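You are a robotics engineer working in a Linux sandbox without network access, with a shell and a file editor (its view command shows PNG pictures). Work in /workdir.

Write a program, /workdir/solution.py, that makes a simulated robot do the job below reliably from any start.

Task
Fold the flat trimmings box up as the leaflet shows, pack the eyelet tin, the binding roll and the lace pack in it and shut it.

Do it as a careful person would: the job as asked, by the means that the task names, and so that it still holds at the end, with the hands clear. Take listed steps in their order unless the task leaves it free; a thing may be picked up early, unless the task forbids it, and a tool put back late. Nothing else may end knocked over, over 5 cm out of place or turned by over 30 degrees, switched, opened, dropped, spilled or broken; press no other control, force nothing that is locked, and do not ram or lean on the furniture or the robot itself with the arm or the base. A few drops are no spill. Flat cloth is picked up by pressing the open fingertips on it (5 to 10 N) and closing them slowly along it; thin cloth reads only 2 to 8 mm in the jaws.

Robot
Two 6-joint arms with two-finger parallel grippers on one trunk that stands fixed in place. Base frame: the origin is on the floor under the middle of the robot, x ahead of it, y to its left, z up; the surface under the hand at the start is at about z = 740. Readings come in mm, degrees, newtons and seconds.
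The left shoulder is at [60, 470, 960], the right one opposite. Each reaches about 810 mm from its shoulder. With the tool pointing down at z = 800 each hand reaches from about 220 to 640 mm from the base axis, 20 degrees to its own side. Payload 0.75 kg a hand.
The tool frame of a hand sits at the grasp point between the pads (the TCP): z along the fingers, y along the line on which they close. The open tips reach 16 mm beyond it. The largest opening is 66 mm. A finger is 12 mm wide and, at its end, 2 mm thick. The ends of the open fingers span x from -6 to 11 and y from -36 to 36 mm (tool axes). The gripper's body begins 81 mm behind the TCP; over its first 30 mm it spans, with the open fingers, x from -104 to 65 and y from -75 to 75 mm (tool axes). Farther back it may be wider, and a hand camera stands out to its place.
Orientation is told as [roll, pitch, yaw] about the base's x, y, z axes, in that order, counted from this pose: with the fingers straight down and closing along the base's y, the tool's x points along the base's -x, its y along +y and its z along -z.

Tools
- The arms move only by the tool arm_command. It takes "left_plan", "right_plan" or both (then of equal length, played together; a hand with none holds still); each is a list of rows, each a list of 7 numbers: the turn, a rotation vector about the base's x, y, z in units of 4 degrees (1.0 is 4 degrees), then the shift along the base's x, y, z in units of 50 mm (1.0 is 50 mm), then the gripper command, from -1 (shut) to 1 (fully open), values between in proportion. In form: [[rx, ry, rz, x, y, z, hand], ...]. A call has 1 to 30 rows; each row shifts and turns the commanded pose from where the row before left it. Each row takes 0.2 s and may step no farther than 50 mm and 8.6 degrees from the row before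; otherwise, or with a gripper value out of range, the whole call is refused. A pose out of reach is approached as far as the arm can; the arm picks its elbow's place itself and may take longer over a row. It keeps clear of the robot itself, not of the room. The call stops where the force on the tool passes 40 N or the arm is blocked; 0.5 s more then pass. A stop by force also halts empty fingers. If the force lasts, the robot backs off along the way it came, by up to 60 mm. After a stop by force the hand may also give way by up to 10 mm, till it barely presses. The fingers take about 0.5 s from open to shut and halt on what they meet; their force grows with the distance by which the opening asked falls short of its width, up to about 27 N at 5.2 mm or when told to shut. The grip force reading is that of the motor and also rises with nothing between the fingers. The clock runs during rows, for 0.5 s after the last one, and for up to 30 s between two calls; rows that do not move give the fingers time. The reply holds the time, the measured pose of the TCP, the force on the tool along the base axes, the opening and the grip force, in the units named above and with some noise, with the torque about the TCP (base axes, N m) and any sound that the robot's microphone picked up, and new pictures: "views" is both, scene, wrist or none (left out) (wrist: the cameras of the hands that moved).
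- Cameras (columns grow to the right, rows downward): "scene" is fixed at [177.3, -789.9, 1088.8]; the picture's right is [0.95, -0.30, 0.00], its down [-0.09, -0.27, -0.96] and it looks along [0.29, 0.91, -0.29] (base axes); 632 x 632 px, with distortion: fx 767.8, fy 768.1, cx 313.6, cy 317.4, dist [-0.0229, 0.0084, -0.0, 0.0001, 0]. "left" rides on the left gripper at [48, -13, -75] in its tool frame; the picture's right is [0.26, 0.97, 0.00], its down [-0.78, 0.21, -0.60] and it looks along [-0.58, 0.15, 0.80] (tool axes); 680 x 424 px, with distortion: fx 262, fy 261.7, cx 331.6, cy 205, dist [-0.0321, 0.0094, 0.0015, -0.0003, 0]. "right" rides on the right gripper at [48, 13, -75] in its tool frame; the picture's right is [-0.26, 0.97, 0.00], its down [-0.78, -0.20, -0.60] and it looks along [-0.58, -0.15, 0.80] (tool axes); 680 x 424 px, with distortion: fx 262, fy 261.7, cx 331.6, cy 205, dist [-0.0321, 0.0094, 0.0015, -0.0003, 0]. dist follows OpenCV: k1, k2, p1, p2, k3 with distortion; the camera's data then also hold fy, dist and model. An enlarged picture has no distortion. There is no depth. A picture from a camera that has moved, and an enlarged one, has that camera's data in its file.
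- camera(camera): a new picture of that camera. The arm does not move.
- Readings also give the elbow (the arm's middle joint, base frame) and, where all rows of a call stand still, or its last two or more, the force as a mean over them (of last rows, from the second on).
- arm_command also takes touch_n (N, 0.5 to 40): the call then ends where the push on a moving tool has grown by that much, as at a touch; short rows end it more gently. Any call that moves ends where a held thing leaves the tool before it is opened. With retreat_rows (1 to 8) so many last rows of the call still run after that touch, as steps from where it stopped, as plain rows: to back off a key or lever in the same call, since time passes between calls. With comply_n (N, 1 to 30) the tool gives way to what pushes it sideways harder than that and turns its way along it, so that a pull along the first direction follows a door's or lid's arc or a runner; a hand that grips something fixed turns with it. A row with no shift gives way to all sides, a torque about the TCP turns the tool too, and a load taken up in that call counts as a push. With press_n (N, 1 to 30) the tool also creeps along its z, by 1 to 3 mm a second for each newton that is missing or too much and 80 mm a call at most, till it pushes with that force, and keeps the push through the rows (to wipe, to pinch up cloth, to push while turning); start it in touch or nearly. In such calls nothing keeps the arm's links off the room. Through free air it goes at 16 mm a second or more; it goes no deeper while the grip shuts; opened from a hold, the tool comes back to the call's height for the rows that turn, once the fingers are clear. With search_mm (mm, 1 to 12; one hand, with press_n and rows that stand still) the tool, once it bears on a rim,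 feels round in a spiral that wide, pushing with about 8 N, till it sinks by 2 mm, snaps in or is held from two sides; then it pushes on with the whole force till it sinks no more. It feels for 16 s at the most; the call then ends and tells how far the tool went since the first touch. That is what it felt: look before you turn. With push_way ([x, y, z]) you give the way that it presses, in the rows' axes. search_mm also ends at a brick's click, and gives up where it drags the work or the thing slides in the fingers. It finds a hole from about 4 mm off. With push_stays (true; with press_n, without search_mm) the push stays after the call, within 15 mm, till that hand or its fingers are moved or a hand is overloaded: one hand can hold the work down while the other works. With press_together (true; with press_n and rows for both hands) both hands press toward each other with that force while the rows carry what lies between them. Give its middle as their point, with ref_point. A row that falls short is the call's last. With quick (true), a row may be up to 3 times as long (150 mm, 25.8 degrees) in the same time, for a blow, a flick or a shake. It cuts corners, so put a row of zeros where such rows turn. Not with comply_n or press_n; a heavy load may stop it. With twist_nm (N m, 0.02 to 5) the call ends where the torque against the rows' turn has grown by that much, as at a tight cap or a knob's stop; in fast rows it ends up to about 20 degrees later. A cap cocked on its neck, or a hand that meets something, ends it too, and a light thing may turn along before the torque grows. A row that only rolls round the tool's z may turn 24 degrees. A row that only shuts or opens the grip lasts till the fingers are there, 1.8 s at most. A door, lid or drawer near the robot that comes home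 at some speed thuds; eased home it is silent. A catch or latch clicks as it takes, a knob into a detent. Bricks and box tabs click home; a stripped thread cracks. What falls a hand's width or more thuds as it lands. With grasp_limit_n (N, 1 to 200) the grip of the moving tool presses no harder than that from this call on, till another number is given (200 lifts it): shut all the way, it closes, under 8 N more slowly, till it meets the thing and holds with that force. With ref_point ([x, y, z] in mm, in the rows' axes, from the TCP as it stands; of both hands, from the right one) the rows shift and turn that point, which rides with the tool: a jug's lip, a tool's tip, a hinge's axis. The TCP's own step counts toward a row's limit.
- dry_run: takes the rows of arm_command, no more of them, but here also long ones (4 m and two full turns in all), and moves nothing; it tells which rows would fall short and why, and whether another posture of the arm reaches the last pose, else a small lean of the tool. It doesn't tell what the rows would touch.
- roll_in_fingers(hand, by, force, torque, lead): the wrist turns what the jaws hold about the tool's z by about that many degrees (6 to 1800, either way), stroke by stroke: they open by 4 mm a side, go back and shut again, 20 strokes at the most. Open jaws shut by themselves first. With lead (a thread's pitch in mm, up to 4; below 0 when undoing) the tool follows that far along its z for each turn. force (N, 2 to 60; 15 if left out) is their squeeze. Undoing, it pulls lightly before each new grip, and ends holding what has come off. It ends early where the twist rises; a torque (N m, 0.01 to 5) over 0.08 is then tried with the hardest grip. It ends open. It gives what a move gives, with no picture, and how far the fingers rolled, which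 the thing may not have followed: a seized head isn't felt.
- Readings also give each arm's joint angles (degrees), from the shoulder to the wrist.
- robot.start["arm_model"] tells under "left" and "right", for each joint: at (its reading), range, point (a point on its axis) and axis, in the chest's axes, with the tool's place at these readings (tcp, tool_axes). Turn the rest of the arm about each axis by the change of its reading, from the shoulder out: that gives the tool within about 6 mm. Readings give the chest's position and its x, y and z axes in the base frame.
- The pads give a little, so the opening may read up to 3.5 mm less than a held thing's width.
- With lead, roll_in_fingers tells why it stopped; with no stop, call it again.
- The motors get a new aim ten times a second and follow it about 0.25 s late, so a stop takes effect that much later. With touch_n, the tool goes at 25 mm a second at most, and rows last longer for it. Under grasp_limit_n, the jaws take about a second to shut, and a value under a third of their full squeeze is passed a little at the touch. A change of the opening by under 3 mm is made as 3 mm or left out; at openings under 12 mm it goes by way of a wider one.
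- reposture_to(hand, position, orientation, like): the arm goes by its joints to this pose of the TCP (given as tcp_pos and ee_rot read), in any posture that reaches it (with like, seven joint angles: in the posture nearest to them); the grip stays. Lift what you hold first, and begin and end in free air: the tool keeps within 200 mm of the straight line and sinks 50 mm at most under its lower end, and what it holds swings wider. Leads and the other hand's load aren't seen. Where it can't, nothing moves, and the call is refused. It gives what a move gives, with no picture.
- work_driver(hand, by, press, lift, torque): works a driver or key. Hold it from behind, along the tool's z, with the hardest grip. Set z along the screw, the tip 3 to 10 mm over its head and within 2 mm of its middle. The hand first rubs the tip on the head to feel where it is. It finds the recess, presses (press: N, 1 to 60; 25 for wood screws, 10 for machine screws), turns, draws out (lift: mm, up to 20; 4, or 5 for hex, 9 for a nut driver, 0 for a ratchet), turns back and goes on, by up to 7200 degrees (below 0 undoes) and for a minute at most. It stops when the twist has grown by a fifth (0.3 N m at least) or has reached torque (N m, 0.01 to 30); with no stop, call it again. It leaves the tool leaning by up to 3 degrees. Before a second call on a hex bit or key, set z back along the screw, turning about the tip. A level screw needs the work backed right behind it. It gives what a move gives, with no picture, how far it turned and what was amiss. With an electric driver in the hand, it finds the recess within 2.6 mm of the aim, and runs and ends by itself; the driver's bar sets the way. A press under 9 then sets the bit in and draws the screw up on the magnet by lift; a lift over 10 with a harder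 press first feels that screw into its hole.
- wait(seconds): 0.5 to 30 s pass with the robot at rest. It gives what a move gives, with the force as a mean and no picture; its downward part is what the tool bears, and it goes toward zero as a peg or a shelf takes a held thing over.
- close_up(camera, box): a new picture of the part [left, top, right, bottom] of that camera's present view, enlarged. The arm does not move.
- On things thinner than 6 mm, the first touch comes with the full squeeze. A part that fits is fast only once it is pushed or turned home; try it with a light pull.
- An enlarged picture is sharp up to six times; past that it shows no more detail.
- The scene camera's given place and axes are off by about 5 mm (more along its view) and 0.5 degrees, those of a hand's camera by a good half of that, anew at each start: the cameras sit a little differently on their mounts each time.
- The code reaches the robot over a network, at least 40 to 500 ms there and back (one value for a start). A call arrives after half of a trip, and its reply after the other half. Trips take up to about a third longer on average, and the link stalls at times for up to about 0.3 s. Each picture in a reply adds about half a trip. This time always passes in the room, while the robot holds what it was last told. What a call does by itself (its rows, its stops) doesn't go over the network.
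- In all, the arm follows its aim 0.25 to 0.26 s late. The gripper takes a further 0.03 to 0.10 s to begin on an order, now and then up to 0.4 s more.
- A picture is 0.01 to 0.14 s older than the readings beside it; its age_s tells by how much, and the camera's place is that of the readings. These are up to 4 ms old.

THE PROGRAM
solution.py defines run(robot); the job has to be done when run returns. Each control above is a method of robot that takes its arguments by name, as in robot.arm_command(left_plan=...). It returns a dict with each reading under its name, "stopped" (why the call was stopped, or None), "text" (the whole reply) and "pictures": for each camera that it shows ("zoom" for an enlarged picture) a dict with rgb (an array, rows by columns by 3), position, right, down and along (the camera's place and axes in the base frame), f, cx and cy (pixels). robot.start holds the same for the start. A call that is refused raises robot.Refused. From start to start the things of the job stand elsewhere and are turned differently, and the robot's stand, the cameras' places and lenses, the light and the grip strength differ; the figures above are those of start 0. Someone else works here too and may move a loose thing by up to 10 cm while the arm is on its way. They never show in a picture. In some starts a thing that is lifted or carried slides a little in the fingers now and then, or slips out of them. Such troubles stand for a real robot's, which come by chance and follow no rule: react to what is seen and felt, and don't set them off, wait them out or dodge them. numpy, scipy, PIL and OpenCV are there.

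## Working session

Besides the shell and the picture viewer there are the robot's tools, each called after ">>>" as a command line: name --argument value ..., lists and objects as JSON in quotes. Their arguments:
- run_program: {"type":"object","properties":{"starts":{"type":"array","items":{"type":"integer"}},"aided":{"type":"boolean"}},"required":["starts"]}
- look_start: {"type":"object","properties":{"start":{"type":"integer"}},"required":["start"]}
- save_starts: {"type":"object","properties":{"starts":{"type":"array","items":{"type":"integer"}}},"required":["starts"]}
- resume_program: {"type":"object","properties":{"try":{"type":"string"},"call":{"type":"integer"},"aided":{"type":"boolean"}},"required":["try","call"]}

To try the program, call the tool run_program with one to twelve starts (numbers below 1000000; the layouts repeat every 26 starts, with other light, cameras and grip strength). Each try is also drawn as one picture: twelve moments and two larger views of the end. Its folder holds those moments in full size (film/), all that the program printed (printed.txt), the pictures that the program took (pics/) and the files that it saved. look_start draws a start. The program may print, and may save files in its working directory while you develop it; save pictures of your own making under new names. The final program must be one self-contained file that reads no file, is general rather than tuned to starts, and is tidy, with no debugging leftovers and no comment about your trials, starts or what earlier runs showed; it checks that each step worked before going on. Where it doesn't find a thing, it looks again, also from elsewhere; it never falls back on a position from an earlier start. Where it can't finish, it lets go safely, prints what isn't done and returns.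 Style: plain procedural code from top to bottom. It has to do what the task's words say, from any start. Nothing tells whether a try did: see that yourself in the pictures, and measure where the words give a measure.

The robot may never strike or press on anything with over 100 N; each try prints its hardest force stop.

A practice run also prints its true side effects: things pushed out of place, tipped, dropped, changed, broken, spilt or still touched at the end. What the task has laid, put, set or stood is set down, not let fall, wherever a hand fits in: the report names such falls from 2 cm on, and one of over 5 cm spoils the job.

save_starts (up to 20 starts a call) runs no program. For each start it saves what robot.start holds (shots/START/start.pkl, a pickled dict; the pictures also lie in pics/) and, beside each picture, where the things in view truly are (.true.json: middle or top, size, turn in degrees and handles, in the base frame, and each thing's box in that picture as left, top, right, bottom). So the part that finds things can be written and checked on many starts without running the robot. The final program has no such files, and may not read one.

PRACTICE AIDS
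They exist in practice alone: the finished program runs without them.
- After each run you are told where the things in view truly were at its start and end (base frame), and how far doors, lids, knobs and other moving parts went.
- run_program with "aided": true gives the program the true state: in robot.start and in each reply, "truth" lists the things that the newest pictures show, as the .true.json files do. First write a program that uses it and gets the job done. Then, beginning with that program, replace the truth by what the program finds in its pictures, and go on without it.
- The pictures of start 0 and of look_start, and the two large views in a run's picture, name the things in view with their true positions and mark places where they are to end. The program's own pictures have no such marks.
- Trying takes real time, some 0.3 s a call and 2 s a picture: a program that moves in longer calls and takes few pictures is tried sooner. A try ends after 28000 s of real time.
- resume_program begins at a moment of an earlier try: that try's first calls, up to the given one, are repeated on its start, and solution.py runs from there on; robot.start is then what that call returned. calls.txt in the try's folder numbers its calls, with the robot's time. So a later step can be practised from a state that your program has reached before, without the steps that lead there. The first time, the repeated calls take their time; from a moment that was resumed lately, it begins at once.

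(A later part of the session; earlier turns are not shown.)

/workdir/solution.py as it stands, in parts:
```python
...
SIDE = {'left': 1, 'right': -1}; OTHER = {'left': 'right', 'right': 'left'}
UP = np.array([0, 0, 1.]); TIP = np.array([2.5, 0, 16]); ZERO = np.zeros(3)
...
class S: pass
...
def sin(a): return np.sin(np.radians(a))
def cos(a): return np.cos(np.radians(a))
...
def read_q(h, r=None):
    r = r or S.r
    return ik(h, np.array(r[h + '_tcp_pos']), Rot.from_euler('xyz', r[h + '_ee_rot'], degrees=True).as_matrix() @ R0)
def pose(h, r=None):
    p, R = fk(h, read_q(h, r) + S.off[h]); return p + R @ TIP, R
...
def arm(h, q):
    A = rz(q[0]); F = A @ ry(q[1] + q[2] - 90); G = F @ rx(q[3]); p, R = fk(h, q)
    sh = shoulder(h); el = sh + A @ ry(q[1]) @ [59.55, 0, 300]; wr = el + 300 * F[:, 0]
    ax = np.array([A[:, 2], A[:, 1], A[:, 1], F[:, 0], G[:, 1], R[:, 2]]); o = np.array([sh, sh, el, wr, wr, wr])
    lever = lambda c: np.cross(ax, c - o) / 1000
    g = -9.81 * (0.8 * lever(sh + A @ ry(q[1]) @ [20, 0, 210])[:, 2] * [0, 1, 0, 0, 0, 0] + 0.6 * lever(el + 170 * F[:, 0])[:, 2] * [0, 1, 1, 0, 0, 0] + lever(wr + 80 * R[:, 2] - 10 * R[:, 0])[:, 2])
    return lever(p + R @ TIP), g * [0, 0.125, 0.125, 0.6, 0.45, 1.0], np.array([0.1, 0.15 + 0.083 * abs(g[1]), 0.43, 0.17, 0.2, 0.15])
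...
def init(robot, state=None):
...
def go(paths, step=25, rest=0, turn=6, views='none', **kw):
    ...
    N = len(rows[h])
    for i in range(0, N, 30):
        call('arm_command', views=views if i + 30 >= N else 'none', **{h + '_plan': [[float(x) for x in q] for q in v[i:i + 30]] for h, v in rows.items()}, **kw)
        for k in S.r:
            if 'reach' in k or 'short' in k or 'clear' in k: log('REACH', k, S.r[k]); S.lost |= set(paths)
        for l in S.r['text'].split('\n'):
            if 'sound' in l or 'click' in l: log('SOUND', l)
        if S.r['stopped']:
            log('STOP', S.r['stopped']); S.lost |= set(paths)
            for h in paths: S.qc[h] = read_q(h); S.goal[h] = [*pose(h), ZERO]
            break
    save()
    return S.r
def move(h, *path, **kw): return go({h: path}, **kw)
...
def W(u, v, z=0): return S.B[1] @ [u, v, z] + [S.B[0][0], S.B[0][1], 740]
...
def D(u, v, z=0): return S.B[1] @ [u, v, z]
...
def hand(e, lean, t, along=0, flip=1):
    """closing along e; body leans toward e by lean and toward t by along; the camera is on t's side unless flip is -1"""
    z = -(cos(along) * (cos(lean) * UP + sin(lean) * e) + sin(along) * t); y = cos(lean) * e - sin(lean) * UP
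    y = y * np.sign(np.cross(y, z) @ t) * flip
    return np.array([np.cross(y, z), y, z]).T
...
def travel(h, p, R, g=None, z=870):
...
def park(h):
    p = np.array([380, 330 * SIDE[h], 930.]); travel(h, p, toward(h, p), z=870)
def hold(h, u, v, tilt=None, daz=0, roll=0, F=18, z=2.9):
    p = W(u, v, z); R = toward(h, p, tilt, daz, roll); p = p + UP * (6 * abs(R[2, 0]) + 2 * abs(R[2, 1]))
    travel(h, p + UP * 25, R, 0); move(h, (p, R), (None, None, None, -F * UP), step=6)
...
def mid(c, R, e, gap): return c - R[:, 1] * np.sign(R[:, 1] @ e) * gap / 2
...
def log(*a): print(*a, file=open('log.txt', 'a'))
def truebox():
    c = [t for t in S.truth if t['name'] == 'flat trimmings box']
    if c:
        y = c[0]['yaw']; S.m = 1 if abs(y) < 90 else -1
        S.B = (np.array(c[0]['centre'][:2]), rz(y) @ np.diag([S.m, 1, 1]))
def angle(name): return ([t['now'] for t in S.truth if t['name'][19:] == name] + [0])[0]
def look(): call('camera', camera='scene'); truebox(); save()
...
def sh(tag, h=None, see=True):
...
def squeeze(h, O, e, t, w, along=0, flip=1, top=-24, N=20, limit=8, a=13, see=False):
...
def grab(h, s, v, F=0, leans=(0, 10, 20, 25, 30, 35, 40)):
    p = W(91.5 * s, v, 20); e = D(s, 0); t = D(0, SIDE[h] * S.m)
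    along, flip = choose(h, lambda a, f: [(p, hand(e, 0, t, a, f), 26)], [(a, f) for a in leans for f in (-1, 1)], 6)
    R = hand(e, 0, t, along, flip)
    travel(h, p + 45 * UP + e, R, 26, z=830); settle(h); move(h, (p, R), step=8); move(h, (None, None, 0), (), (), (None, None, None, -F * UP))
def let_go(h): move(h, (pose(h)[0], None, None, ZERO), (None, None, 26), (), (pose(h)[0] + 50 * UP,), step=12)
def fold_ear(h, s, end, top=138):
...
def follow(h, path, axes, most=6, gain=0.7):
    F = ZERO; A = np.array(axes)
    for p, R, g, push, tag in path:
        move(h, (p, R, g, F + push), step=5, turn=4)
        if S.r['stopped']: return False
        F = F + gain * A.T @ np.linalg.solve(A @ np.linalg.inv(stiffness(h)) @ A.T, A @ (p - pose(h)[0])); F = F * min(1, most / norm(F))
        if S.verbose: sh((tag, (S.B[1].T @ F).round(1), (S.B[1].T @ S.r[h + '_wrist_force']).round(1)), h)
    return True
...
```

```bash
cd /workdir; cat dev/e44.py; echo -------; cat dev/e43.py; echo -------; cat dev/e41.py; echo ------; cat dev/e35.py
```

```text
def run(robot):
    init(robot,'/workdir/runs/067_start15/state237.pkl'); truebox()
    carry('left',(405,-15),30); look(); sh('moved','left'); move('left',(None,None,None,-6*UP))
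    fold_ear('right',1,-1,150); park('right'); let_go('left'); look()
    grab('left',-1,20,6,(15,10,0)); sh('grabbed','left'); truebox()
    fold_ear('right',-1,-1,150); park('right'); let_go('left'); look()
    park('left'); look(); sh('ears')
    log(squeeze('right',W(0,-112.1),D(0,-1),D(-1,0),47.9,20,1,-42,a=9)); look(); sh('sq')
-------
def again(h,s,spot,top,along,flip):
    e = D(s, 0); t = D(0, s); O = W(91.5 * s, -34 if s<0 else 17)
    hold(OTHER[h], *spot, F=20, roll=90*SIDE[OTHER[h]]); R = hand(e, 25, t, along, flip)
    at = sweeper(O, e, R, 30, along, ([0, 30, 60, 130,160], [37, 36, 32, 31,31]))
    travel(h, at(60)[0]+35*UP, R, 30, z=830); move(h, at(60)[:2], step=8)
    f=crank(h, at, [75, 90, 105, 118, 130, 138])
    for F in np.arange(f+2,22,2):
        p,R,n=at(top); move(h,(p,R,None,F*n),()); d=finger(h,e)-O-(1.45+6*sin(along))*UP
        a=np.degrees(np.arctan2(d[2],d@e)+1.45/np.hypot(d[2],d@e)); sh((F,a),h)
        if a>top: break
    wait(4)
    move(h, *[at(a)[:2] + (None, ZERO) for a in (140, 110, 90, 75)], (at(75)[0] + 35 * UP,), step=8); look(); sh('rest', None, False)
def run(robot):
    init(robot,'/workdir/runs/058_start15/state152.pkl'); truebox(); park('left')
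    again('left',1,(-10,-45),156,30,1); park('left')
    fold_ear('left',-1,1,148); look(); fold_ear('left',1,1,148); park('left'); unhold('right'); park('right'); look()
    for s in (1,-1):
        grab('left',s,38,6,(25,20,30,15,10,0)); sh('grabbed','left'); truebox()
        fold_ear('right',s,-1,148); park('right'); let_go('left'); look()
    park('left'); look(); sh('ears')
    log(squeeze('right',W(0,-112.1),D(0,-1),D(-1,0),47.9,20,1,-42,a=9)); look(); sh('sq')
-------
def follow(h, path, axes, most=6, gain=0.7):
    F = ZERO; A = np.array(axes)
    for p, R, g, push, tag in path:
        move(h, (p, R, g, F + push), step=5, turn=4)
        if S.r['stopped']: return False
        F = F + gain * A.T @ np.linalg.solve(A @ np.linalg.inv(stiffness(h)) @ A.T, A @ (p - pose(h)[0])); F = F * min(1, most / norm(F))
        if S.verbose: sh((tag, (S.B[1].T @ F).round(1)), h)
    return True
def run(robot):
    init(robot,'/workdir/runs/056_start15/state288.pkl'); truebox()
    h='right'; e=D(0,-1); t=D(-1,0); S.verbose=1
    key=np.array([(80,34,5,28,38,30,0),(90,32,6,22,38,38,1),(90,45,8,14,38,38,3),(89,55,8,12,38,38,4),(80,48,5,12,38,38,2),(85,72,8,12,38,38,6),(88,97,12,12,38,38,9),(89,97,35,18,25,38,6),(89,97,52,26,10,40,4),(89,95,62,38,0,42,2)],float)
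    def at(k,along=25,flip=1):
        f,c,i,r,lean,gap,F=[np.interp(k,range(len(key)),x) for x in key.T]
        d=lambda a: cos(a)*e+sin(a)*UP; n=-d(f+c+i+90)
        B=W(0,-69,1.45)+43.1*d(f)+6.7*d(f+c)+r*d(f+c+i)+n*1.8+6*sin(along)*n[2]*UP
        R=hand(e,lean,t,along,flip)
        return mid(B,R,-e,gap),R,gap,-F*UP,(round(f),round(c),round(i))
    if follow(h,[at(k) for k in [1,1.5,2,3,4,5,5.5,6,6,6.5,7,7.5,8,8.5,9,9]],[e,UP],5):
        move(h,(W(0,-65.7,9),hand(e,0,t,25,1),42,ZERO)); sh('centred',h)
        move(h,(None,None,0),(),(),views='both'); sh('pinched',h)
        move(h,(None,None,0),(),grasp_limit_n=5); sh('light',h)
        move(h,(None,None,30),(),grasp_limit_n=200); sh('open',h); move(h,(pose(h)[0]+60*UP,),step=10,views='both'); sh('released',h)
------
def follow(h, path, most=6, gain=0.6):
    F = ZERO
    for p, R, g, push, tag in path:
        move(h, (p, R, g, F + push), step=5, turn=4)
        if S.r['stopped']: return False
        F = F + gain * stiffness(h) @ (p - pose(h)[0]); F = F * min(1, most / norm(F))
        if S.verbose: sh((tag, (S.B[1].T @ F).round(1)), h)
    return True
def run(robot):
    init(robot,'/workdir/runs/055_start15/state265.pkl'); truebox()
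    h='right'; e=D(0,-1); t=D(-1,0)
    c0=angle('wall top'); e=D(0,-1); t=D(-1,0)
    travel(h,W(0,-180,45),hand(e,40,t,10),0,z=800); hold('left',0,35,roll=90,F=20); S.verbose=1
    key=np.array([(-6,c0,0,7,45,0),(0,c0,0,7,45,0),(0,45,4,15,45,0),(20,50,6,12,40,0),(45,52,6,12,40,10),(68,52,6,12,38,30),(84,56,8,12,35,44),(89,72,10,12,35,44),(90,90,14,12,35,44),(90,94,35,13,28,38),(90,94,60,15,15,28),(90,92,85,18,3,15)],float)
    def at(k,along=10,flip=1):
        f,c,i,s,lean,gap=[np.interp(k,range(len(key)),x) for x in key.T]
        d=lambda a: cos(a)*e+sin(a)*UP
        f0=max(f,0)
        B=W(0,-69,1.45)+43.1*d(f0)+6.7*d(f0+c)+41.2*d(f0+c+i)-s*d(max(f0+c+i,112-lean))-1.45*d(f0+c+i+90)+2*e*np.clip((200-f0-c-i)/60,0,1)-min(f,0)*1.5*e
        R=hand(e,lean,t,along,flip)
        return mid(B,R,-e,gap),R,gap,0*UP,(round(f),round(c),round(i))
    along,flip=choose(h,lambda a,f:[at(k,a,f)[:3] for k in (0,4,7,9,11)],[(a,f) for a in (0,10,15,20,25,30) for f in (1,)],2)
    p,R=at(0,along,flip)[:2]; travel(h,p+15*UP+5*e,R,0,z=790); move(h,(p,R),step=6)
    if follow(h,[at(k,along,flip) for k in np.arange(1,11.1,0.5)],6):
        move(h,(W(0,-65.7,20),hand(e,0,t,along,flip),0,ZERO),(),(),views='both'); sh('pinched',h)
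        move(h,(None,None,30),(),(pose(h)[0]+50*UP,),step=10,views='both'); sh('released',h)
```

```bash
cd /workdir; ls runs/068_start15 runs/068_start15/pics | tail -30; cat runs/068_start15/log.txt | sed 's/array//g;s/np.float64//g' | tail -30; cat dev/mont.py
```

```text
runs/068_start15/pics:
279_scene.json
279_scene.png
283_scene.json
283_scene.png
284_scene.json
284_scene.png
305_scene.json
305_scene.png
307_scene.json
307_scene.png
310_scene.json
310_scene.png
316_scene.json
316_scene.png
336_scene.json
336_scene.png
338_scene.json
338_scene.png
343_scene.json
343_scene.png
345_scene.json
345_scene.png
346_scene.json
346_scene.png
364_scene.json
364_scene.png
365_scene.json
365_scene.png
242 moved l [88.5 39.4 22.3] [90.5 39.4 22.3] err [-1.5 -1.8  2.3] g 2.0 20.2 rfe=-41 rbe=81 rs=90 lfe=-33 ls=81 lbe=85 [404 -17 742  29   0]
choose (-25, 15, -1) 5.2
262 ('top', (0.9)) r [ 62.5 -31.1  13.1]  err [-1.1 -0.  -1.9] g 0.0 15.5 rfe=-41 rbe=81 rs=90 lfe=-33 ls=81 lbe=85 [404 -17 742  29   0]
264 rest r [  34.8 -101.7   52.9]  err [-0.6  1.3 -1.5] g 0.0 15.9 rfe=-41 rbe=81 rs=90 lfe=-33 ls=81 lbe=85 [404 -17 742  29   0]
choose (15, 1) 18.4
273 grabbed l [-92.9  21.   17.3] [-94.9  21.   17.3] err [-0.8  0.6 -2.7] g 2.0 20.2 rfe=86 rbe=81 rs=90 lfe=-33 ls=90 lbe=85 [405 -15 742  31   0]
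choose (-20, 25, 1) 3.5
STOP stopped in row 5 (right hand): the force on the tool passed its limit at 40 N (the readings are from after the stop) (hand on the other arm); the commanded pose is now the measured one
292 ('top', (0.5)) r [-65.3 -33.6  18.3]  err [-0.3  1.6  3.3] g 0.0 0.0 rfe=86 rbe=81 rs=90 lfe=-33 ls=91 lbe=85 [403 -10 743  32   1]
294 rest r [ -33.5 -111.9   66.5]  err [ 6.9 -0.9 13.2] g 0.0 0.1 rfe=86 rbe=81 rs=90 lfe=-33 ls=91 lbe=85 [403 -10 743  32   1]
302 ears rfe=86 rbe=81 rs=90 lfe=-32 ls=92 lbe=85 [403 -10 742  32   0]
level 0.8439850194408645 742.448706109196 744.4012647067461
309 pressed r [  -0.6 -101.8    4.6] [  -2.8 -165.4    2.8] err [-1.1 -0.1 -0.2] g 63.7 0.4 rfe=86 rbe=81 rs=90 lfe=-32 ls=92 lbe=85 [403 -10 742  32   0]
310 closed r [  -0.7 -103.3    4.6] [  -2.4 -159.9    2.5] err [-1.   0.5 -0.2] g 56.6 12.9 rfe=86 rbe=81 rs=90 lfe=-32 ls=92 lbe=85 [403 -10 742  32   0]
311 shut r [  -0.8 -103.4    4.7] [  -2.3 -159.9    2.4] err [-1.   0.5 -0.2] g 56.6 8.4 rfe=86 rbe=81 rs=90 lfe=-32 ls=92 lbe=85 [403 -10 742  32   0]
312 leaned r [  -0.8 -103.3    4.6] [  -2.3 -159.2   10.2] err [-0.8  0.2 -0.7] g 56.2 7.9 rfe=86 rbe=81 rs=90 lfe=-32 ls=92 lbe=85 [403 -10 742  32   0]
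313 leaned r [  -1.2 -102.7    4.8] [  -2.6 -156.7   17.3] err [-1.1  1.  -0.5] g 55.5 7.9 rfe=86 rbe=81 rs=90 lfe=-32 ls=92 lbe=85 [403 -10 742  32   0]
314 leaned r [  -1.  -102.3    4.4] [  -2.4 -153.9   22.9] err [-0.9  1.4 -1.1] g 54.8 7.9 rfe=86 rbe=81 rs=90 lfe=-32 ls=92 lbe=85 [403 -10 742  32   0]
315 leaned r [  -1.1 -102.1    4.3] [  -2.5 -150.6   28.2] err [-1.   1.5 -1.5] g 54.0 7.6 rfe=86 rbe=81 rs=90 lfe=-32 ls=92 lbe=85 [403 -10 742  32   0]
316 leaned r [  -0.8 -102.     4.4] [  -2.1 -146.1   33.5] err [-0.6  1.8 -1.5] g 52.9 6.6 rfe=86 rbe=81 rs=90 lfe=-32 ls=92 lbe=85 [403 -10 742  32   0]
317 leaned r [  -1.6 -106.3    4.5] [  -2.2 -143.3   36.2] err [-1.1 -1.3 -2.4] g 48.7 6.7 rfe=86 rbe=81 rs=90 lfe=-32 ls=92 lbe=85 [403 -10 742  32   0]
48.7
320 sq rfe=86 rbe=81 rs=90 wt=14 lfe=-32 ls=92 lbe=85 [403 -11 742  32   0]
import sys,glob
from PIL import Image, ImageDraw
# mont.py out cols width files...
out,cols,w=sys.argv[1],int(sys.argv[2]),int(sys.argv[3]); fs=sys.argv[4:]
ims=[Image.open(f).convert('RGB') for f in fs]
ims=[m.resize((w,int(m.height*w/m.width)),Image.LANCZOS) for m in ims]
rows=[ims[i:i+cols] for i in range(0,len(ims),cols)]
W=Image.new('RGB',(w*cols,sum(max(m.height for m in r) for r in rows)));y=0;k=0
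for r in rows:
    for i,m in enumerate(r):
        W.paste(m,(i*w,y)); ImageDraw.Draw(W).text((i*w+3,y+3),fs[k].split('/')[-1][:-4],fill=(255,255,0));k+=1
    y+=max(m.height for m in r)
W.save(out)
```

View /workdir/start0/pics/000_scene.png

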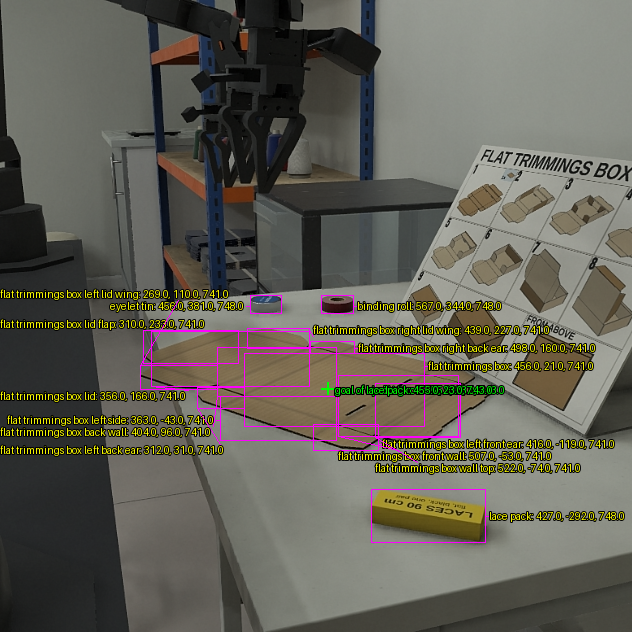

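```bash
cd /workdir/dev; cat > e45.py <<'E'
def run(robot):
    init(robot,'/workdir/runs/068_start15/state320.pkl'); truebox(); S.lost={'left','right'}
    park('right'); park('left'); look()
    grab('left',-1,35,6,(0,)); sh('grabbed','left'); truebox()
    fold_ear('right',-1,-1,150); park('right'); let_go('left'); look()
    park('left'); look(); sh('ears')
E
cat lib5.py e45.py > ../solution.py
```

```text
(no output)
```

>>> resume_program --try "068_start15" --call 320 --aided true

```text
start 15: the program ran to its end; ended at 624 s after 41 calls; force stops 1, the hardest at 40 N; side effects: none; picture: runs/069_start15/film.png
truly, at the start (base frame, mm): flat trimmings box middle [474.0, -16.0, 741.0], turned -10.0 degrees; eyelet tin middle [379.0, 342.0, 748.0], turned -113.0 degrees; flat trimmings box inside top [475.0, -15.0, 743.0], turned -10.0 degrees; binding roll middle [629.0, 287.0, 748.0], turned 77.0 degrees; lace pack middle [426.0, -299.0, 748.0], turned 54.0 degrees; flat trimmings box lid flap middle [517.0, 238.0, 741.0], turned to 0.0 degrees (shut 90.0, open 0.0); flat trimmings box left lid wing middle [402.0, 177.0, 741.0], turned to 0.0 degrees (shut 90.0, open 0.0); flat trimmings box left front ear middle [348.0, -89.0, 741.0], turned to -0.0 degrees (shut 90.0, open 0.0); flat trimmings box lid middle [504.0, 158.0, 741.0], turned to 0.0 degrees (shut 90.0, open 0.0); flat trimmings box left side middle [363.0, 2.0, 741.0], turned to 0.0 degrees (shut 90.0, open 0.0); flat trimmings box front wall middle [459.0, -106.0, 741.0], turned to -0.0 degrees (shut 90.0, open 0.0); flat trimmings box wall top middle [455.0, -130.0, 741.0], turned to -0.0 degrees (shut 90.0, open 0.0); flat trimmings box inner wall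 middle [451.0, -154.0, 741.0], turned to 0.0 degrees (shut 90.0, open 0.0); flat trimmings box left back ear middle [378.0, 91.0, 741.0], turned to 0.0 degrees (shut 90.0, open 0.0); flat trimmings box back wall middle [489.0, 73.0, 741.0], turned to -0.0 degrees (shut 90.0, open 0.0); flat trimmings box right lid wing middle [606.0, 143.0, 741.0], turned to 0.0 degrees (shut 90.0, open 0.0)
truly, at the end (base frame, mm): flat trimmings box middle [404.0, -7.0, 742.0], turned 33.0 degrees; eyelet tin middle [379.0, 342.0, 748.0], turned -113.0 degrees; flat trimmings box inside top [403.0, -5.0, 743.0], turned 33.0 degrees; binding roll middle [629.0, 287.0, 748.0], turned 77.0 degrees; lace pack middle [426.0, -299.0, 748.0], turned 54.0 degrees; flat trimmings box right lid wing middle [394.0, 199.0, 742.0], turned to 0.1 degrees (shut 90.0, open 0.0); flat trimmings box lid flap middle [265.0, 210.0, 742.0], turned to 0.0 degrees (shut 90.0, open 0.0); flat trimmings box left front ear middle [373.0, -136.0, 763.0], turned to -8.8 degrees (shut 90.0, open 0.0); flat trimmings box lid middle [309.0, 142.0, 742.0], turned to 0.0 degrees (shut 90.0, open 0.0); flat trimmings box inner wall middle [479.0, -124.0, 748.0], turned to -0.9 degrees (shut 90.0, open 0.0); flat trimmings box right back ear middle [423.0, 88.0, 763.0], turned to 80.6 degrees (shut 90.0, open 0.0); flat trimmings box wall top middle [466.0, -104.0, 743.0], turned to 13.9 degrees (shut 90.0, open 0.0); flat trimmings box front wall middle [453.0, -83.0, 742.0], turned to 0.5 degrees (shut 90.0, open 0.0); flat trimmings box back wall middle [355.0, 70.0, 742.0], turned to -0.1 degrees (shut 90.0, open 0.0); flat trimmings box left side middle [327.0, -56.0, 763.0], turned to 89.7 degrees (shut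 90.0, open 0.0); flat trimmings box left lid wing middle [221.0, 88.0, 742.0], turned to -0.0 degrees (shut 90.0, open 0.0)
truly, parts that move: flat trimmings box lid flap turns from 90 (shut) to 0 (open) degrees: 0 at the start, 0 to 0 on the way, 0 at the end; flat trimmings box left lid wing turns from 90 (shut) to 0 (open) degrees: 0 at the start, 0 to 0 on the way, -0 at the end; flat trimmings box left front ear turns from 90 (shut) to 0 (open) degrees: -0 at the start, -34.7 to 1.6 on the way, -8.8 at the end; flat trimmings box lid turns from 90 (shut) to 0 (open) degrees: 0 at the start, 0 to 0.3 on the way, 0 at the end; flat trimmings box left side turns from 90 (shut) to 0 (open) degrees: 0 at the start, 0 to 92.3 on the way, 89.7 at the end; flat trimmings box front wall turns from 90 (shut) to 0 (open) degrees: -0 at the start, -0.2 to 0.5 on the way, 0.5 at the end; flat trimmings box wall top turns from 90 (shut) to 0 (open) degrees: -0 at the start, -0 to 37.1 on the way, 13.9 at the end; flat trimmings box inner wall turns from 90 (shut) to 0 (open) degrees: 0 at the start, -1 to 14.3 on the way, -0.9 at the end
```

```bash
cd /workdir; cat $(ls -d runs/* | tail -1)/log.txt | sed 's/array//g;s/np.float64//g'
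```

```text
choose (0, 1) 11.0
333 grabbed l [-92.1  35.2  19.3] [-94.1  35.2  19.3] err [ 0.2  0.6 -0.7] g 2.0 20.0 rfe=86 rbe=81 rs=90 wt=14 lfe=-32 ls=90 lbe=85 [404  -8 742  33   0]
choose (-20, 35, -1) -0.4
stalled 108
352 ('top', (4.0)) r [-110.3  -66.    16.7]  err [-3.  -5.8  1.7] g 0.0 15.2 rfe=85 rbe=81 rs=90 wt=14 lfe=2 ls=89 lbe=84 [393  42 742  61   0]
354 rest r [ -34.1 -112.2   48.1]  err [ 1.3 -0.  -1.5] g 0.0 15.4 rfe=84 rbe=81 rs=90 wt=14 lfe=-9 ls=90 lbe=84 [404  -7 742  32   0]
361 ears rfe=84 rbe=81 rs=90 wt=14 lfe=-9 ls=90 lbe=84 [404  -7 742  33   0]
```

```bash
cd /workdir; ls runs/069_start15/pics; python3 dev/mont.py /tmp/m.png 3 520 $(ls runs/069_start15/pics/*_scene.png | tail -6)
```

```text
369_scene.json
369_scene.png
376_scene.json
376_scene.png
382_scene.json
382_scene.png
402_scene.json
402_scene.png
404_scene.json
404_scene.png
408_scene.json
408_scene.png
410_scene.json
410_scene.png
411_scene.json
411_scene.png
```

View /tmp/m.png

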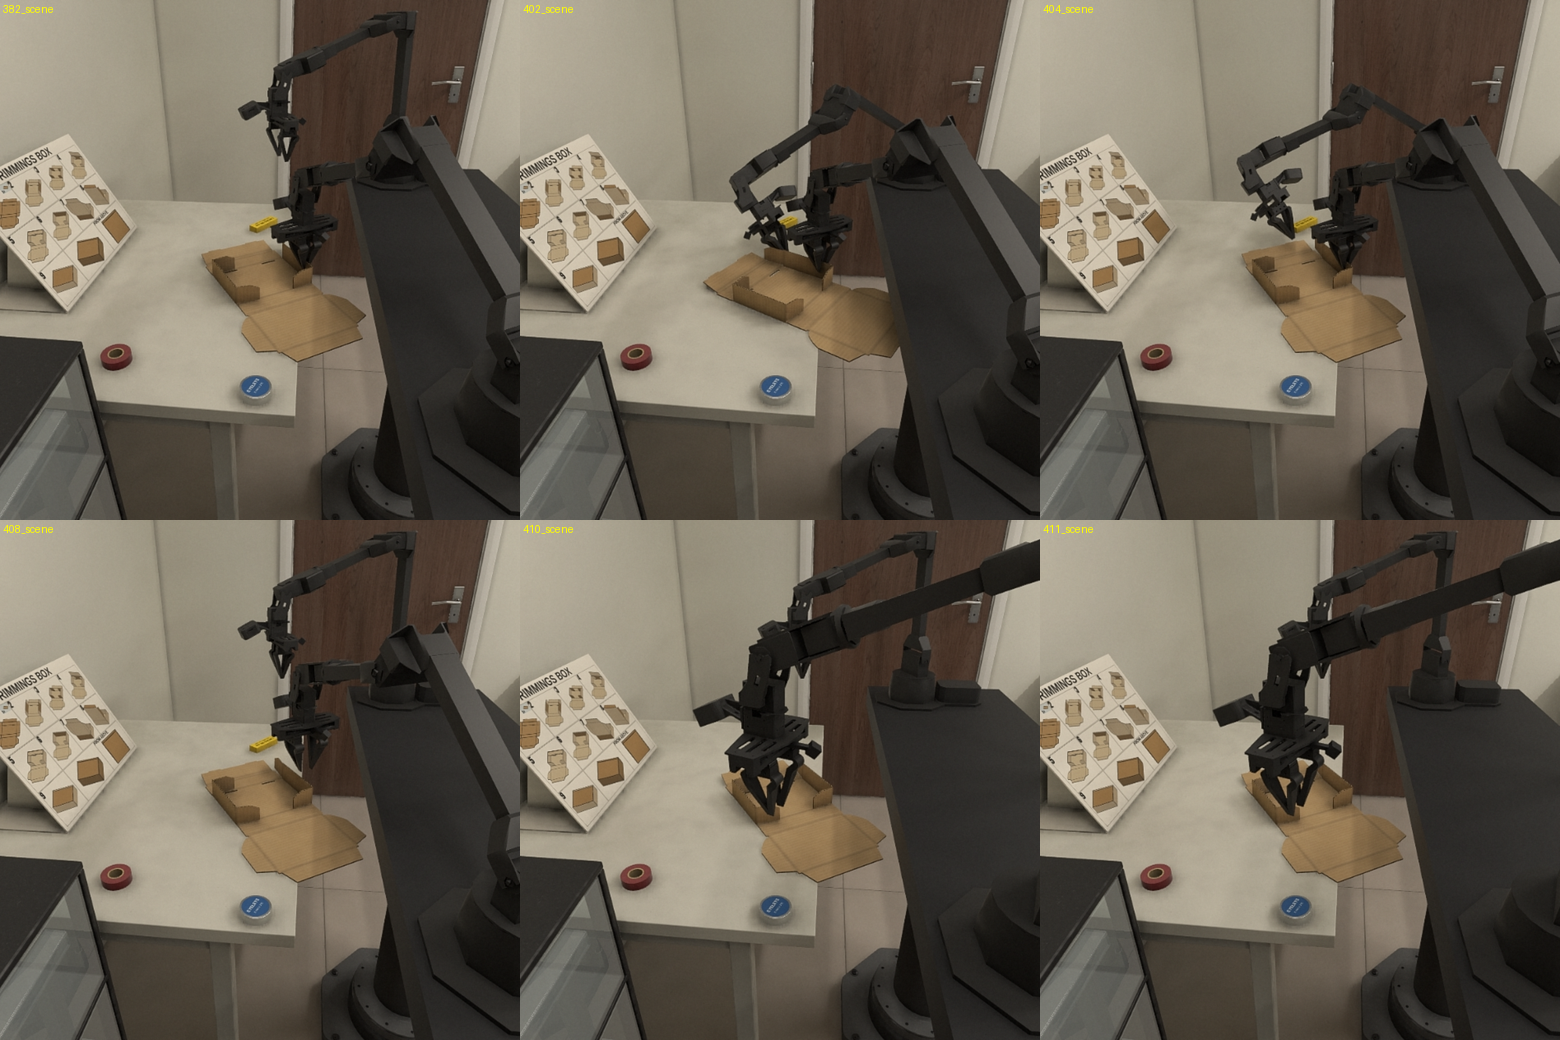

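```bash
cd /workdir/dev; cat > e45.py <<'E'
def run(robot):
    init(robot,'/workdir/runs/068_start15/state302.pkl'); truebox(); S.lost={'left','right'}
    park('right'); park('left'); look()
    grab('left',-1,35,6,(0,)); sh('grabbed','left'); truebox()
    fold_ear('right',-1,-1,150); park('right'); let_go('left'); look()
    park('left'); look(); sh('ears')
    log(squeeze('right',W(0,-112.1),D(0,-1),D(-1,0),47.9,20,1,-42,a=9)); look(); sh('sq')
E
cat lib5.py e45.py > ../solution.py
```

```text
(no output)
```

>>> resume_program --try "068_start15" --call 302 --aided true

```text
start 15: the program ran to its end; ended at 624 s after 60 calls; force stops 1, the hardest at 40 N; side effects: none; picture: runs/070_start15/film.png
truly, at the start (base frame, mm): flat trimmings box middle [474.0, -16.0, 741.0], turned -10.0 degrees; eyelet tin middle [379.0, 342.0, 748.0], turned -113.0 degrees; flat trimmings box inside top [475.0, -15.0, 743.0], turned -10.0 degrees; binding roll middle [629.0, 287.0, 748.0], turned 77.0 degrees; lace pack middle [426.0, -299.0, 748.0], turned 54.0 degrees; flat trimmings box lid flap middle [517.0, 238.0, 741.0], turned to 0.0 degrees (shut 90.0, open 0.0); flat trimmings box left lid wing middle [402.0, 177.0, 741.0], turned to 0.0 degrees (shut 90.0, open 0.0); flat trimmings box left front ear middle [348.0, -89.0, 741.0], turned to -0.0 degrees (shut 90.0, open 0.0); flat trimmings box lid middle [504.0, 158.0, 741.0], turned to 0.0 degrees (shut 90.0, open 0.0); flat trimmings box left side middle [363.0, 2.0, 741.0], turned to 0.0 degrees (shut 90.0, open 0.0); flat trimmings box front wall middle [459.0, -106.0, 741.0], turned to -0.0 degrees (shut 90.0, open 0.0); flat trimmings box wall top middle [455.0, -130.0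, 741.0], turned to -0.0 degrees (shut 90.0, open 0.0); flat trimmings box inner wall middle [451.0, -154.0, 741.0], turned to 0.0 degrees (shut 90.0, open 0.0); flat trimmings box left back ear middle [378.0, 91.0, 741.0], turned to 0.0 degrees (shut 90.0, open 0.0); flat trimmings box back wall middle [489.0, 73.0, 741.0], turned to -0.0 degrees (shut 90.0, open 0.0); flat trimmings box right lid wing middle [606.0, 143.0, 741.0], turned to 0.0 degrees (shut 90.0, open 0.0)
truly, at the end (base frame, mm): flat trimmings box middle [400.0, -13.0, 742.0], turned 34.0 degrees; eyelet tin middle [379.0, 342.0, 748.0], turned -113.0 degrees; flat trimmings box inside top [399.0, -11.0, 743.0], turned 34.0 degrees; binding roll middle [629.0, 287.0, 748.0], turned 77.0 degrees; flat trimmings box inner wall middle [478.0, -128.0, 748.0], turned to -0.7 degrees (shut 90.0, open 0.0); flat trimmings box wall top middle [464.0, -109.0, 742.0], turned to 13.9 degrees (shut 90.0, open 0.0); flat trimmings box front wall middle [450.0, -88.0, 742.0], turned to -0.4 degrees (shut 90.0, open 0.0); flat trimmings box left front ear middle [386.0, -108.0, 763.0], turned to 79.2 degrees (shut 90.0, open 0.0); flat trimmings box right front ear middle [491.0, -33.0, 763.0], turned to 85.7 degrees (shut 90.0, open 0.0); flat trimmings box left side middle [324.0, -64.0, 763.0], turned to 90.2 degrees (shut 90.0, open 0.0); flat trimmings box right side middle [476.0, 38.0, 763.0], turned to 90.0 degrees (shut 90.0, open 0.0); flat trimmings box left back ear middle [306.0, 6.0, 763.0], turned to 84.6 degrees (shut 90.0, open 0.0); flat trimmings box right back ear middle [417.0, 83.0, 763.0], turned to 80.6 degrees (shut 90.0, open 0.0); flat trimmings box back wall middle [349.0, 62.0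, 742.0], turned to -0.0 degrees (shut 90.0, open 0.0); flat trimmings box right lid wing middle [385.0, 193.0, 742.0], turned to 0.1 degrees (shut 90.0, open 0.0); flat trimmings box lid flap middle [256.0, 201.0, 742.0], turned to 0.0 degrees (shut 90.0, open 0.0)
truly, parts that move: flat trimmings box lid flap turns from 90 (shut) to 0 (open) degrees: 0 at the start, 0 to 0 on the way, 0 at the end; flat trimmings box left lid wing turns from 90 (shut) to 0 (open) degrees: 0 at the start, 0 to 0 on the way, -0 at the end; flat trimmings box left front ear turns from 90 (shut) to 0 (open) degrees: -0 at the start, -32.6 to 152.6 on the way, 79.2 at the end; flat trimmings box lid turns from 90 (shut) to 0 (open) degrees: 0 at the start, 0 to 0.3 on the way, 0 at the end; flat trimmings box left side turns from 90 (shut) to 0 (open) degrees: 0 at the start, 0 to 92.3 on the way, 90.2 at the end; flat trimmings box front wall turns from 90 (shut) to 0 (open) degrees: -0 at the start, -0.4 to 0.2 on the way, -0.4 at the end; flat trimmings box wall top turns from 90 (shut) to 0 (open) degrees: -0 at the start, -0 to 35.7 on the way, 13.9 at the end; flat trimmings box inner wall turns from 90 (shut) to 0 (open) degrees: 0 at the start, -0.7 to 14.3 on the way, -0.7 at the end
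```

```bash
cd /workdir; cat $(ls -d runs/* | tail -1)/log.txt | sed 's/array//g;s/np.float64//g'
```

```text
choose (0, 1) 11.2
315 grabbed l [-92.6  34.8  21.3] [-94.7  34.8  21.3] err [-1.3 -0.7  1.3] g 2.1 20.2 rfe=86 rbe=81 rs=90 lfe=-32 ls=91 lbe=85 [404 -10 742  32   0]
choose (-20, 35, -1) 0.1
335 ('top', (0.0)) r [-64.2 -29.2  15. ]  err [ 0.1  0.5 -0. ] g 0.0 0.1 rfe=86 rbe=81 rs=90 lfe=152 ls=90 lbe=85 [404 -10 742  33   0]
337 rest r [ -38.3 -109.5   48.7]  err [ 0.5  0.6 -1. ] g 0.0 0.0 rfe=86 rbe=81 rs=90 lfe=89 ls=90 lbe=85 [404 -10 742  33   0]
344 ears rfe=86 rbe=81 rs=90 lfe=89 ls=90 lbe=85 [404 -10 742  33   0]
level 1.163780502746894 742.5455575768362 744.8339053526081
351 pressed r [  -2.2 -102.8    4.6] [  -4.3 -166.7    2.3] err [-2.2 -0.1 -0.7] g 64.0 0.5 rfe=86 rbe=81 rs=90 lfe=89 ls=90 lbe=85 [404 -10 742  33   0]
352 closed r [  -2.6 -103.7    4.4] [  -4.2 -159.9    2. ] err [-2.3  1.5 -0.8] g 56.3 11.9 rfe=86 rbe=81 rs=90 lfe=89 ls=90 lbe=85 [404 -10 742  33   0]
353 shut r [  -2.5 -103.7    4.4] [  -4.1 -160.     2. ] err [-2.3  1.5 -0.9] g 56.4 8.5 rfe=86 rbe=81 rs=90 lfe=89 ls=90 lbe=85 [404 -10 742  33   0]
354 leaned r [  -2.6 -103.     4.6] [  -4.1 -158.7   10.3] err [-0.8  0.8 -0.4] g 56.0 7.8 rfe=86 rbe=81 rs=90 lfe=89 ls=90 lbe=85 [404 -10 742  33   0]
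355 leaned r [  -2.6 -102.6    4.6] [  -4.1 -156.4   17.2] err [-0.8  1.4 -0.3] g 55.3 8.0 rfe=86 rbe=81 rs=90 lfe=89 ls=90 lbe=85 [404 -10 742  33   0]
356 leaned r [  -2.6 -102.5    4.7] [  -4.  -154.1   22.9] err [-0.8  1.4 -0.6] g 54.7 5.6 rfe=86 rbe=81 rs=90 lfe=89 ls=90 lbe=85 [404 -10 742  33   0]
357 leaned r [  -2.6 -102.4    4.4] [  -3.9 -150.4   28.6] err [-0.8  1.7 -0.9] g 53.8 8.0 rfe=86 rbe=81 rs=90 lfe=89 ls=90 lbe=85 [404 -10 742  33   0]
358 leaned r [  -2.7 -102.2    4.4] [  -3.9 -146.2   33.3] err [-0.8  1.8 -1.2] g 52.6 7.3 rfe=86 rbe=81 rs=90 lfe=89 ls=90 lbe=85 [404 -10 742  33   0]
359 leaned r [  -3.1 -109.5    4.5] [  -3.5 -144.4   34.9] err [-0.8 -3.3 -2.7] g 46.2 5.9 rfe=86 rbe=81 rs=90 lfe=89 ls=90 lbe=85 [404 -10 742  33   0]
46.2
362 sq rfe=86 rbe=81 rs=90 wt=14 lfe=79 ls=90 lbe=85 [400 -13 742  34   0]
```

```bash
cd /workdir/dev; python3 - <<'E'
s=open('lib5.py').read()
s=s.replace("""            log('STOP', S.r['stopped']); S.lost |= set(paths)
            for h in paths: S.qc[h] = read_q(h); S.goal[h] = [*pose(h), ZERO]
""","""            log('STOP', S.r['stopped']); S.lost |= set(SIDE)
            for h in SIDE: S.qc[h] = read_q(h) - arm(h, read_q(h))[1]; S.goal[h] = [*pose(h), ZERO]; S.bias[h] = np.zeros(6)
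""")
open('lib5.py','w').write(s)
E
cat > e46.py <<'E'
def run(robot):
    init(robot,'/workdir/runs/070_start15/state344.pkl'); truebox()
    h='right'; e=D(0,-1); t=D(-1,0)
    log(squeeze('right',W(14,-112.1),e,t,47.9,20,1,-40,a=9)); look(); sh('sq')
    c0=angle('wall top')
    travel(h,W(0,-180,45),hand(e,40,t,10),0,z=800); hold('left',0,35,roll=90,F=20); S.verbose=1
    key=np.array([(-6,c0,0,7,45,0,0),(0,c0,0,7,45,0,0),(0,45,4,15,45,0,0),(15,62,6,13,42,0,0),(45,65,6,12,40,10,0),(65,70,8,12,38,30,0),(72,98,10,12,35,48,1),(88,88,10,12,35,46,1),(89,92,35,11,25,44,1),(89,92,52,8,10,42,1),(89,92,62,3,0,42,1)],float)
    def at(k,along=25,flip=1):
        f,c,i,s,lean,gap,F=[np.interp(k,range(len(key)),x) for x in key.T]
        d=lambda a: cos(a)*e+sin(a)*UP
        f0=max(f,0); n=-d(f0+c+i+90)
        B=W(0,-69,1.45)+43.1*d(f0)+6.7*d(f0+c)+41.2*d(f0+c+i)-s*d(max(f0+c+i,112-lean))+1.8*n+2*e*np.clip((200-f0-c-i)/60,0,1)-min(f,0)*1.5*e+6*sin(along)*max(n[2],0)*UP
        R=hand(e,lean,t,along,flip)
        return mid(B,R,-e,gap),R,gap,-F*UP,(round(f),round(c),round(i))
    p,R=at(0)[:2]; travel(h,p+15*UP+5*e,R,0,z=790); move(h,(p,R),step=6)
    if follow(h,[at(k) for k in [*np.arange(1,10.1,0.5),10]],[e,UP],6):
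        move(h,(W(0,-65.7,9),hand(e,0,t,25,1),42,ZERO)); sh('centred',h)
        move(h,(None,None,0),(),(),views='both'); sh('pinched',h)
        move(h,(None,None,0),(),grasp_limit_n=5); sh('light',h)
        move(h,(None,None,30),(),grasp_limit_n=200); sh('open',h); move(h,(pose(h)[0]+60*UP,),step=10,views='both'); sh('released',h)
E
cat lib5.py e46.py > ../solution.py
```

```text
(no output)
```

>>> resume_program --try "070_start15" --call 344 --aided true

```text
start 15: the program ran to its end; ended at 683 s after 73 calls; force stops 0; side effects: trim box is still touched; picture: runs/071_start15/film.png
truly, at the start (base frame, mm): flat trimmings box middle [474.0, -16.0, 741.0], turned -10.0 degrees; eyelet tin middle [379.0, 342.0, 748.0], turned -113.0 degrees; flat trimmings box inside top [475.0, -15.0, 743.0], turned -10.0 degrees; binding roll middle [629.0, 287.0, 748.0], turned 77.0 degrees; lace pack middle [426.0, -299.0, 748.0], turned 54.0 degrees; flat trimmings box lid flap middle [517.0, 238.0, 741.0], turned to 0.0 degrees (shut 90.0, open 0.0); flat trimmings box left lid wing middle [402.0, 177.0, 741.0], turned to 0.0 degrees (shut 90.0, open 0.0); flat trimmings box left front ear middle [348.0, -89.0, 741.0], turned to -0.0 degrees (shut 90.0, open 0.0); flat trimmings box lid middle [504.0, 158.0, 741.0], turned to 0.0 degrees (shut 90.0, open 0.0); flat trimmings box left side middle [363.0, 2.0, 741.0], turned to 0.0 degrees (shut 90.0, open 0.0); flat trimmings box front wall middle [459.0, -106.0, 741.0], turned to -0.0 degrees (shut 90.0, open 0.0); flat trimmings box wall top middle [455.0, -130.0, 741.0], turned to -0.0 degrees (shut 90.0, open 0.0); flat trimmings box inner wall middle [451.0, -154.0, 741.0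], turned to 0.0 degrees (shut 90.0, open 0.0); flat trimmings box left back ear middle [378.0, 91.0, 741.0], turned to 0.0 degrees (shut 90.0, open 0.0); flat trimmings box back wall middle [489.0, 73.0, 741.0], turned to -0.0 degrees (shut 90.0, open 0.0); flat trimmings box right lid wing middle [606.0, 143.0, 741.0], turned to 0.0 degrees (shut 90.0, open 0.0)
truly, at the end (base frame, mm): flat trimmings box middle [403.0, -9.0, 741.0], turned 33.0 degrees; eyelet tin middle [379.0, 342.0, 748.0], turned -113.0 degrees; flat trimmings box inside top [402.0, -8.0, 743.0], turned 33.0 degrees; binding roll middle [629.0, 287.0, 748.0], turned 77.0 degrees; flat trimmings box inner wall middle [443.0, -72.0, 791.0], turned to 44.3 degrees (shut 90.0, open 0.0); flat trimmings box back wall middle [354.0, 67.0, 742.0], turned to 0.3 degrees (shut 90.0, open 0.0); flat trimmings box wall top middle [454.0, -88.0, 779.0], turned to 57.6 degrees (shut 90.0, open 0.0); flat trimmings box front wall middle [448.0, -79.0, 759.0], turned to 52.2 degrees (shut 90.0, open 0.0); flat trimmings box right back ear middle [422.0, 86.0, 763.0], turned to 80.6 degrees (shut 90.0, open 0.0); flat trimmings box left back ear middle [310.0, 12.0, 763.0], turned to 84.5 degrees (shut 90.0, open 0.0); flat trimmings box right front ear middle [493.0, -31.0, 763.0], turned to 87.4 degrees (shut 90.0, open 0.0); flat trimmings box right side middle [480.0, 40.0, 763.0], turned to 90.3 degrees (shut 90.0, open 0.0); flat trimmings box left side middle [326.0, -59.0, 763.0], turned to 90.3 degrees (shut 90.0, open 0.0); flat trimmings box lid middle [308.0, 139.0, 742.0], turned to -0.4 degrees (shut 90.0, open 0.0); flat trimmings box right lid wing middle [393.0, 197.0, 742.0], turned to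 0.1 degrees (shut 90.0, open 0.0); flat trimmings box left lid wing middle [220.0, 85.0, 742.0], turned to -0.0 degrees (shut 90.0, open 0.0)
truly, parts that move: flat trimmings box lid flap turns from 90 (shut) to 0 (open) degrees: 0 at the start, 0 to 0 on the way, 0 at the end; flat trimmings box left lid wing turns from 90 (shut) to 0 (open) degrees: 0 at the start, 0 to 0 on the way, -0 at the end; flat trimmings box left front ear turns from 90 (shut) to 0 (open) degrees: -0 at the start, -32.5 to 152.6 on the way, 89.5 at the end; flat trimmings box lid turns from 90 (shut) to 0 (open) degrees: 0 at the start, -0.4 to 0 on the way, -0.4 at the end; flat trimmings box left side turns from 90 (shut) to 0 (open) degrees: 0 at the start, 0 to 92.3 on the way, 90.3 at the end; flat trimmings box front wall turns from 90 (shut) to 0 (open) degrees: -0 at the start, -0.2 to 90.6 on the way, 52.2 at the end; flat trimmings box wall top turns from 90 (shut) to 0 (open) degrees: -0 at the start, -0 to 98.6 on the way, 57.6 at the end; flat trimmings box inner wall turns from 90 (shut) to 0 (open) degrees: 0 at the start, -1 to 85.9 on the way, 44.3 at the end
```

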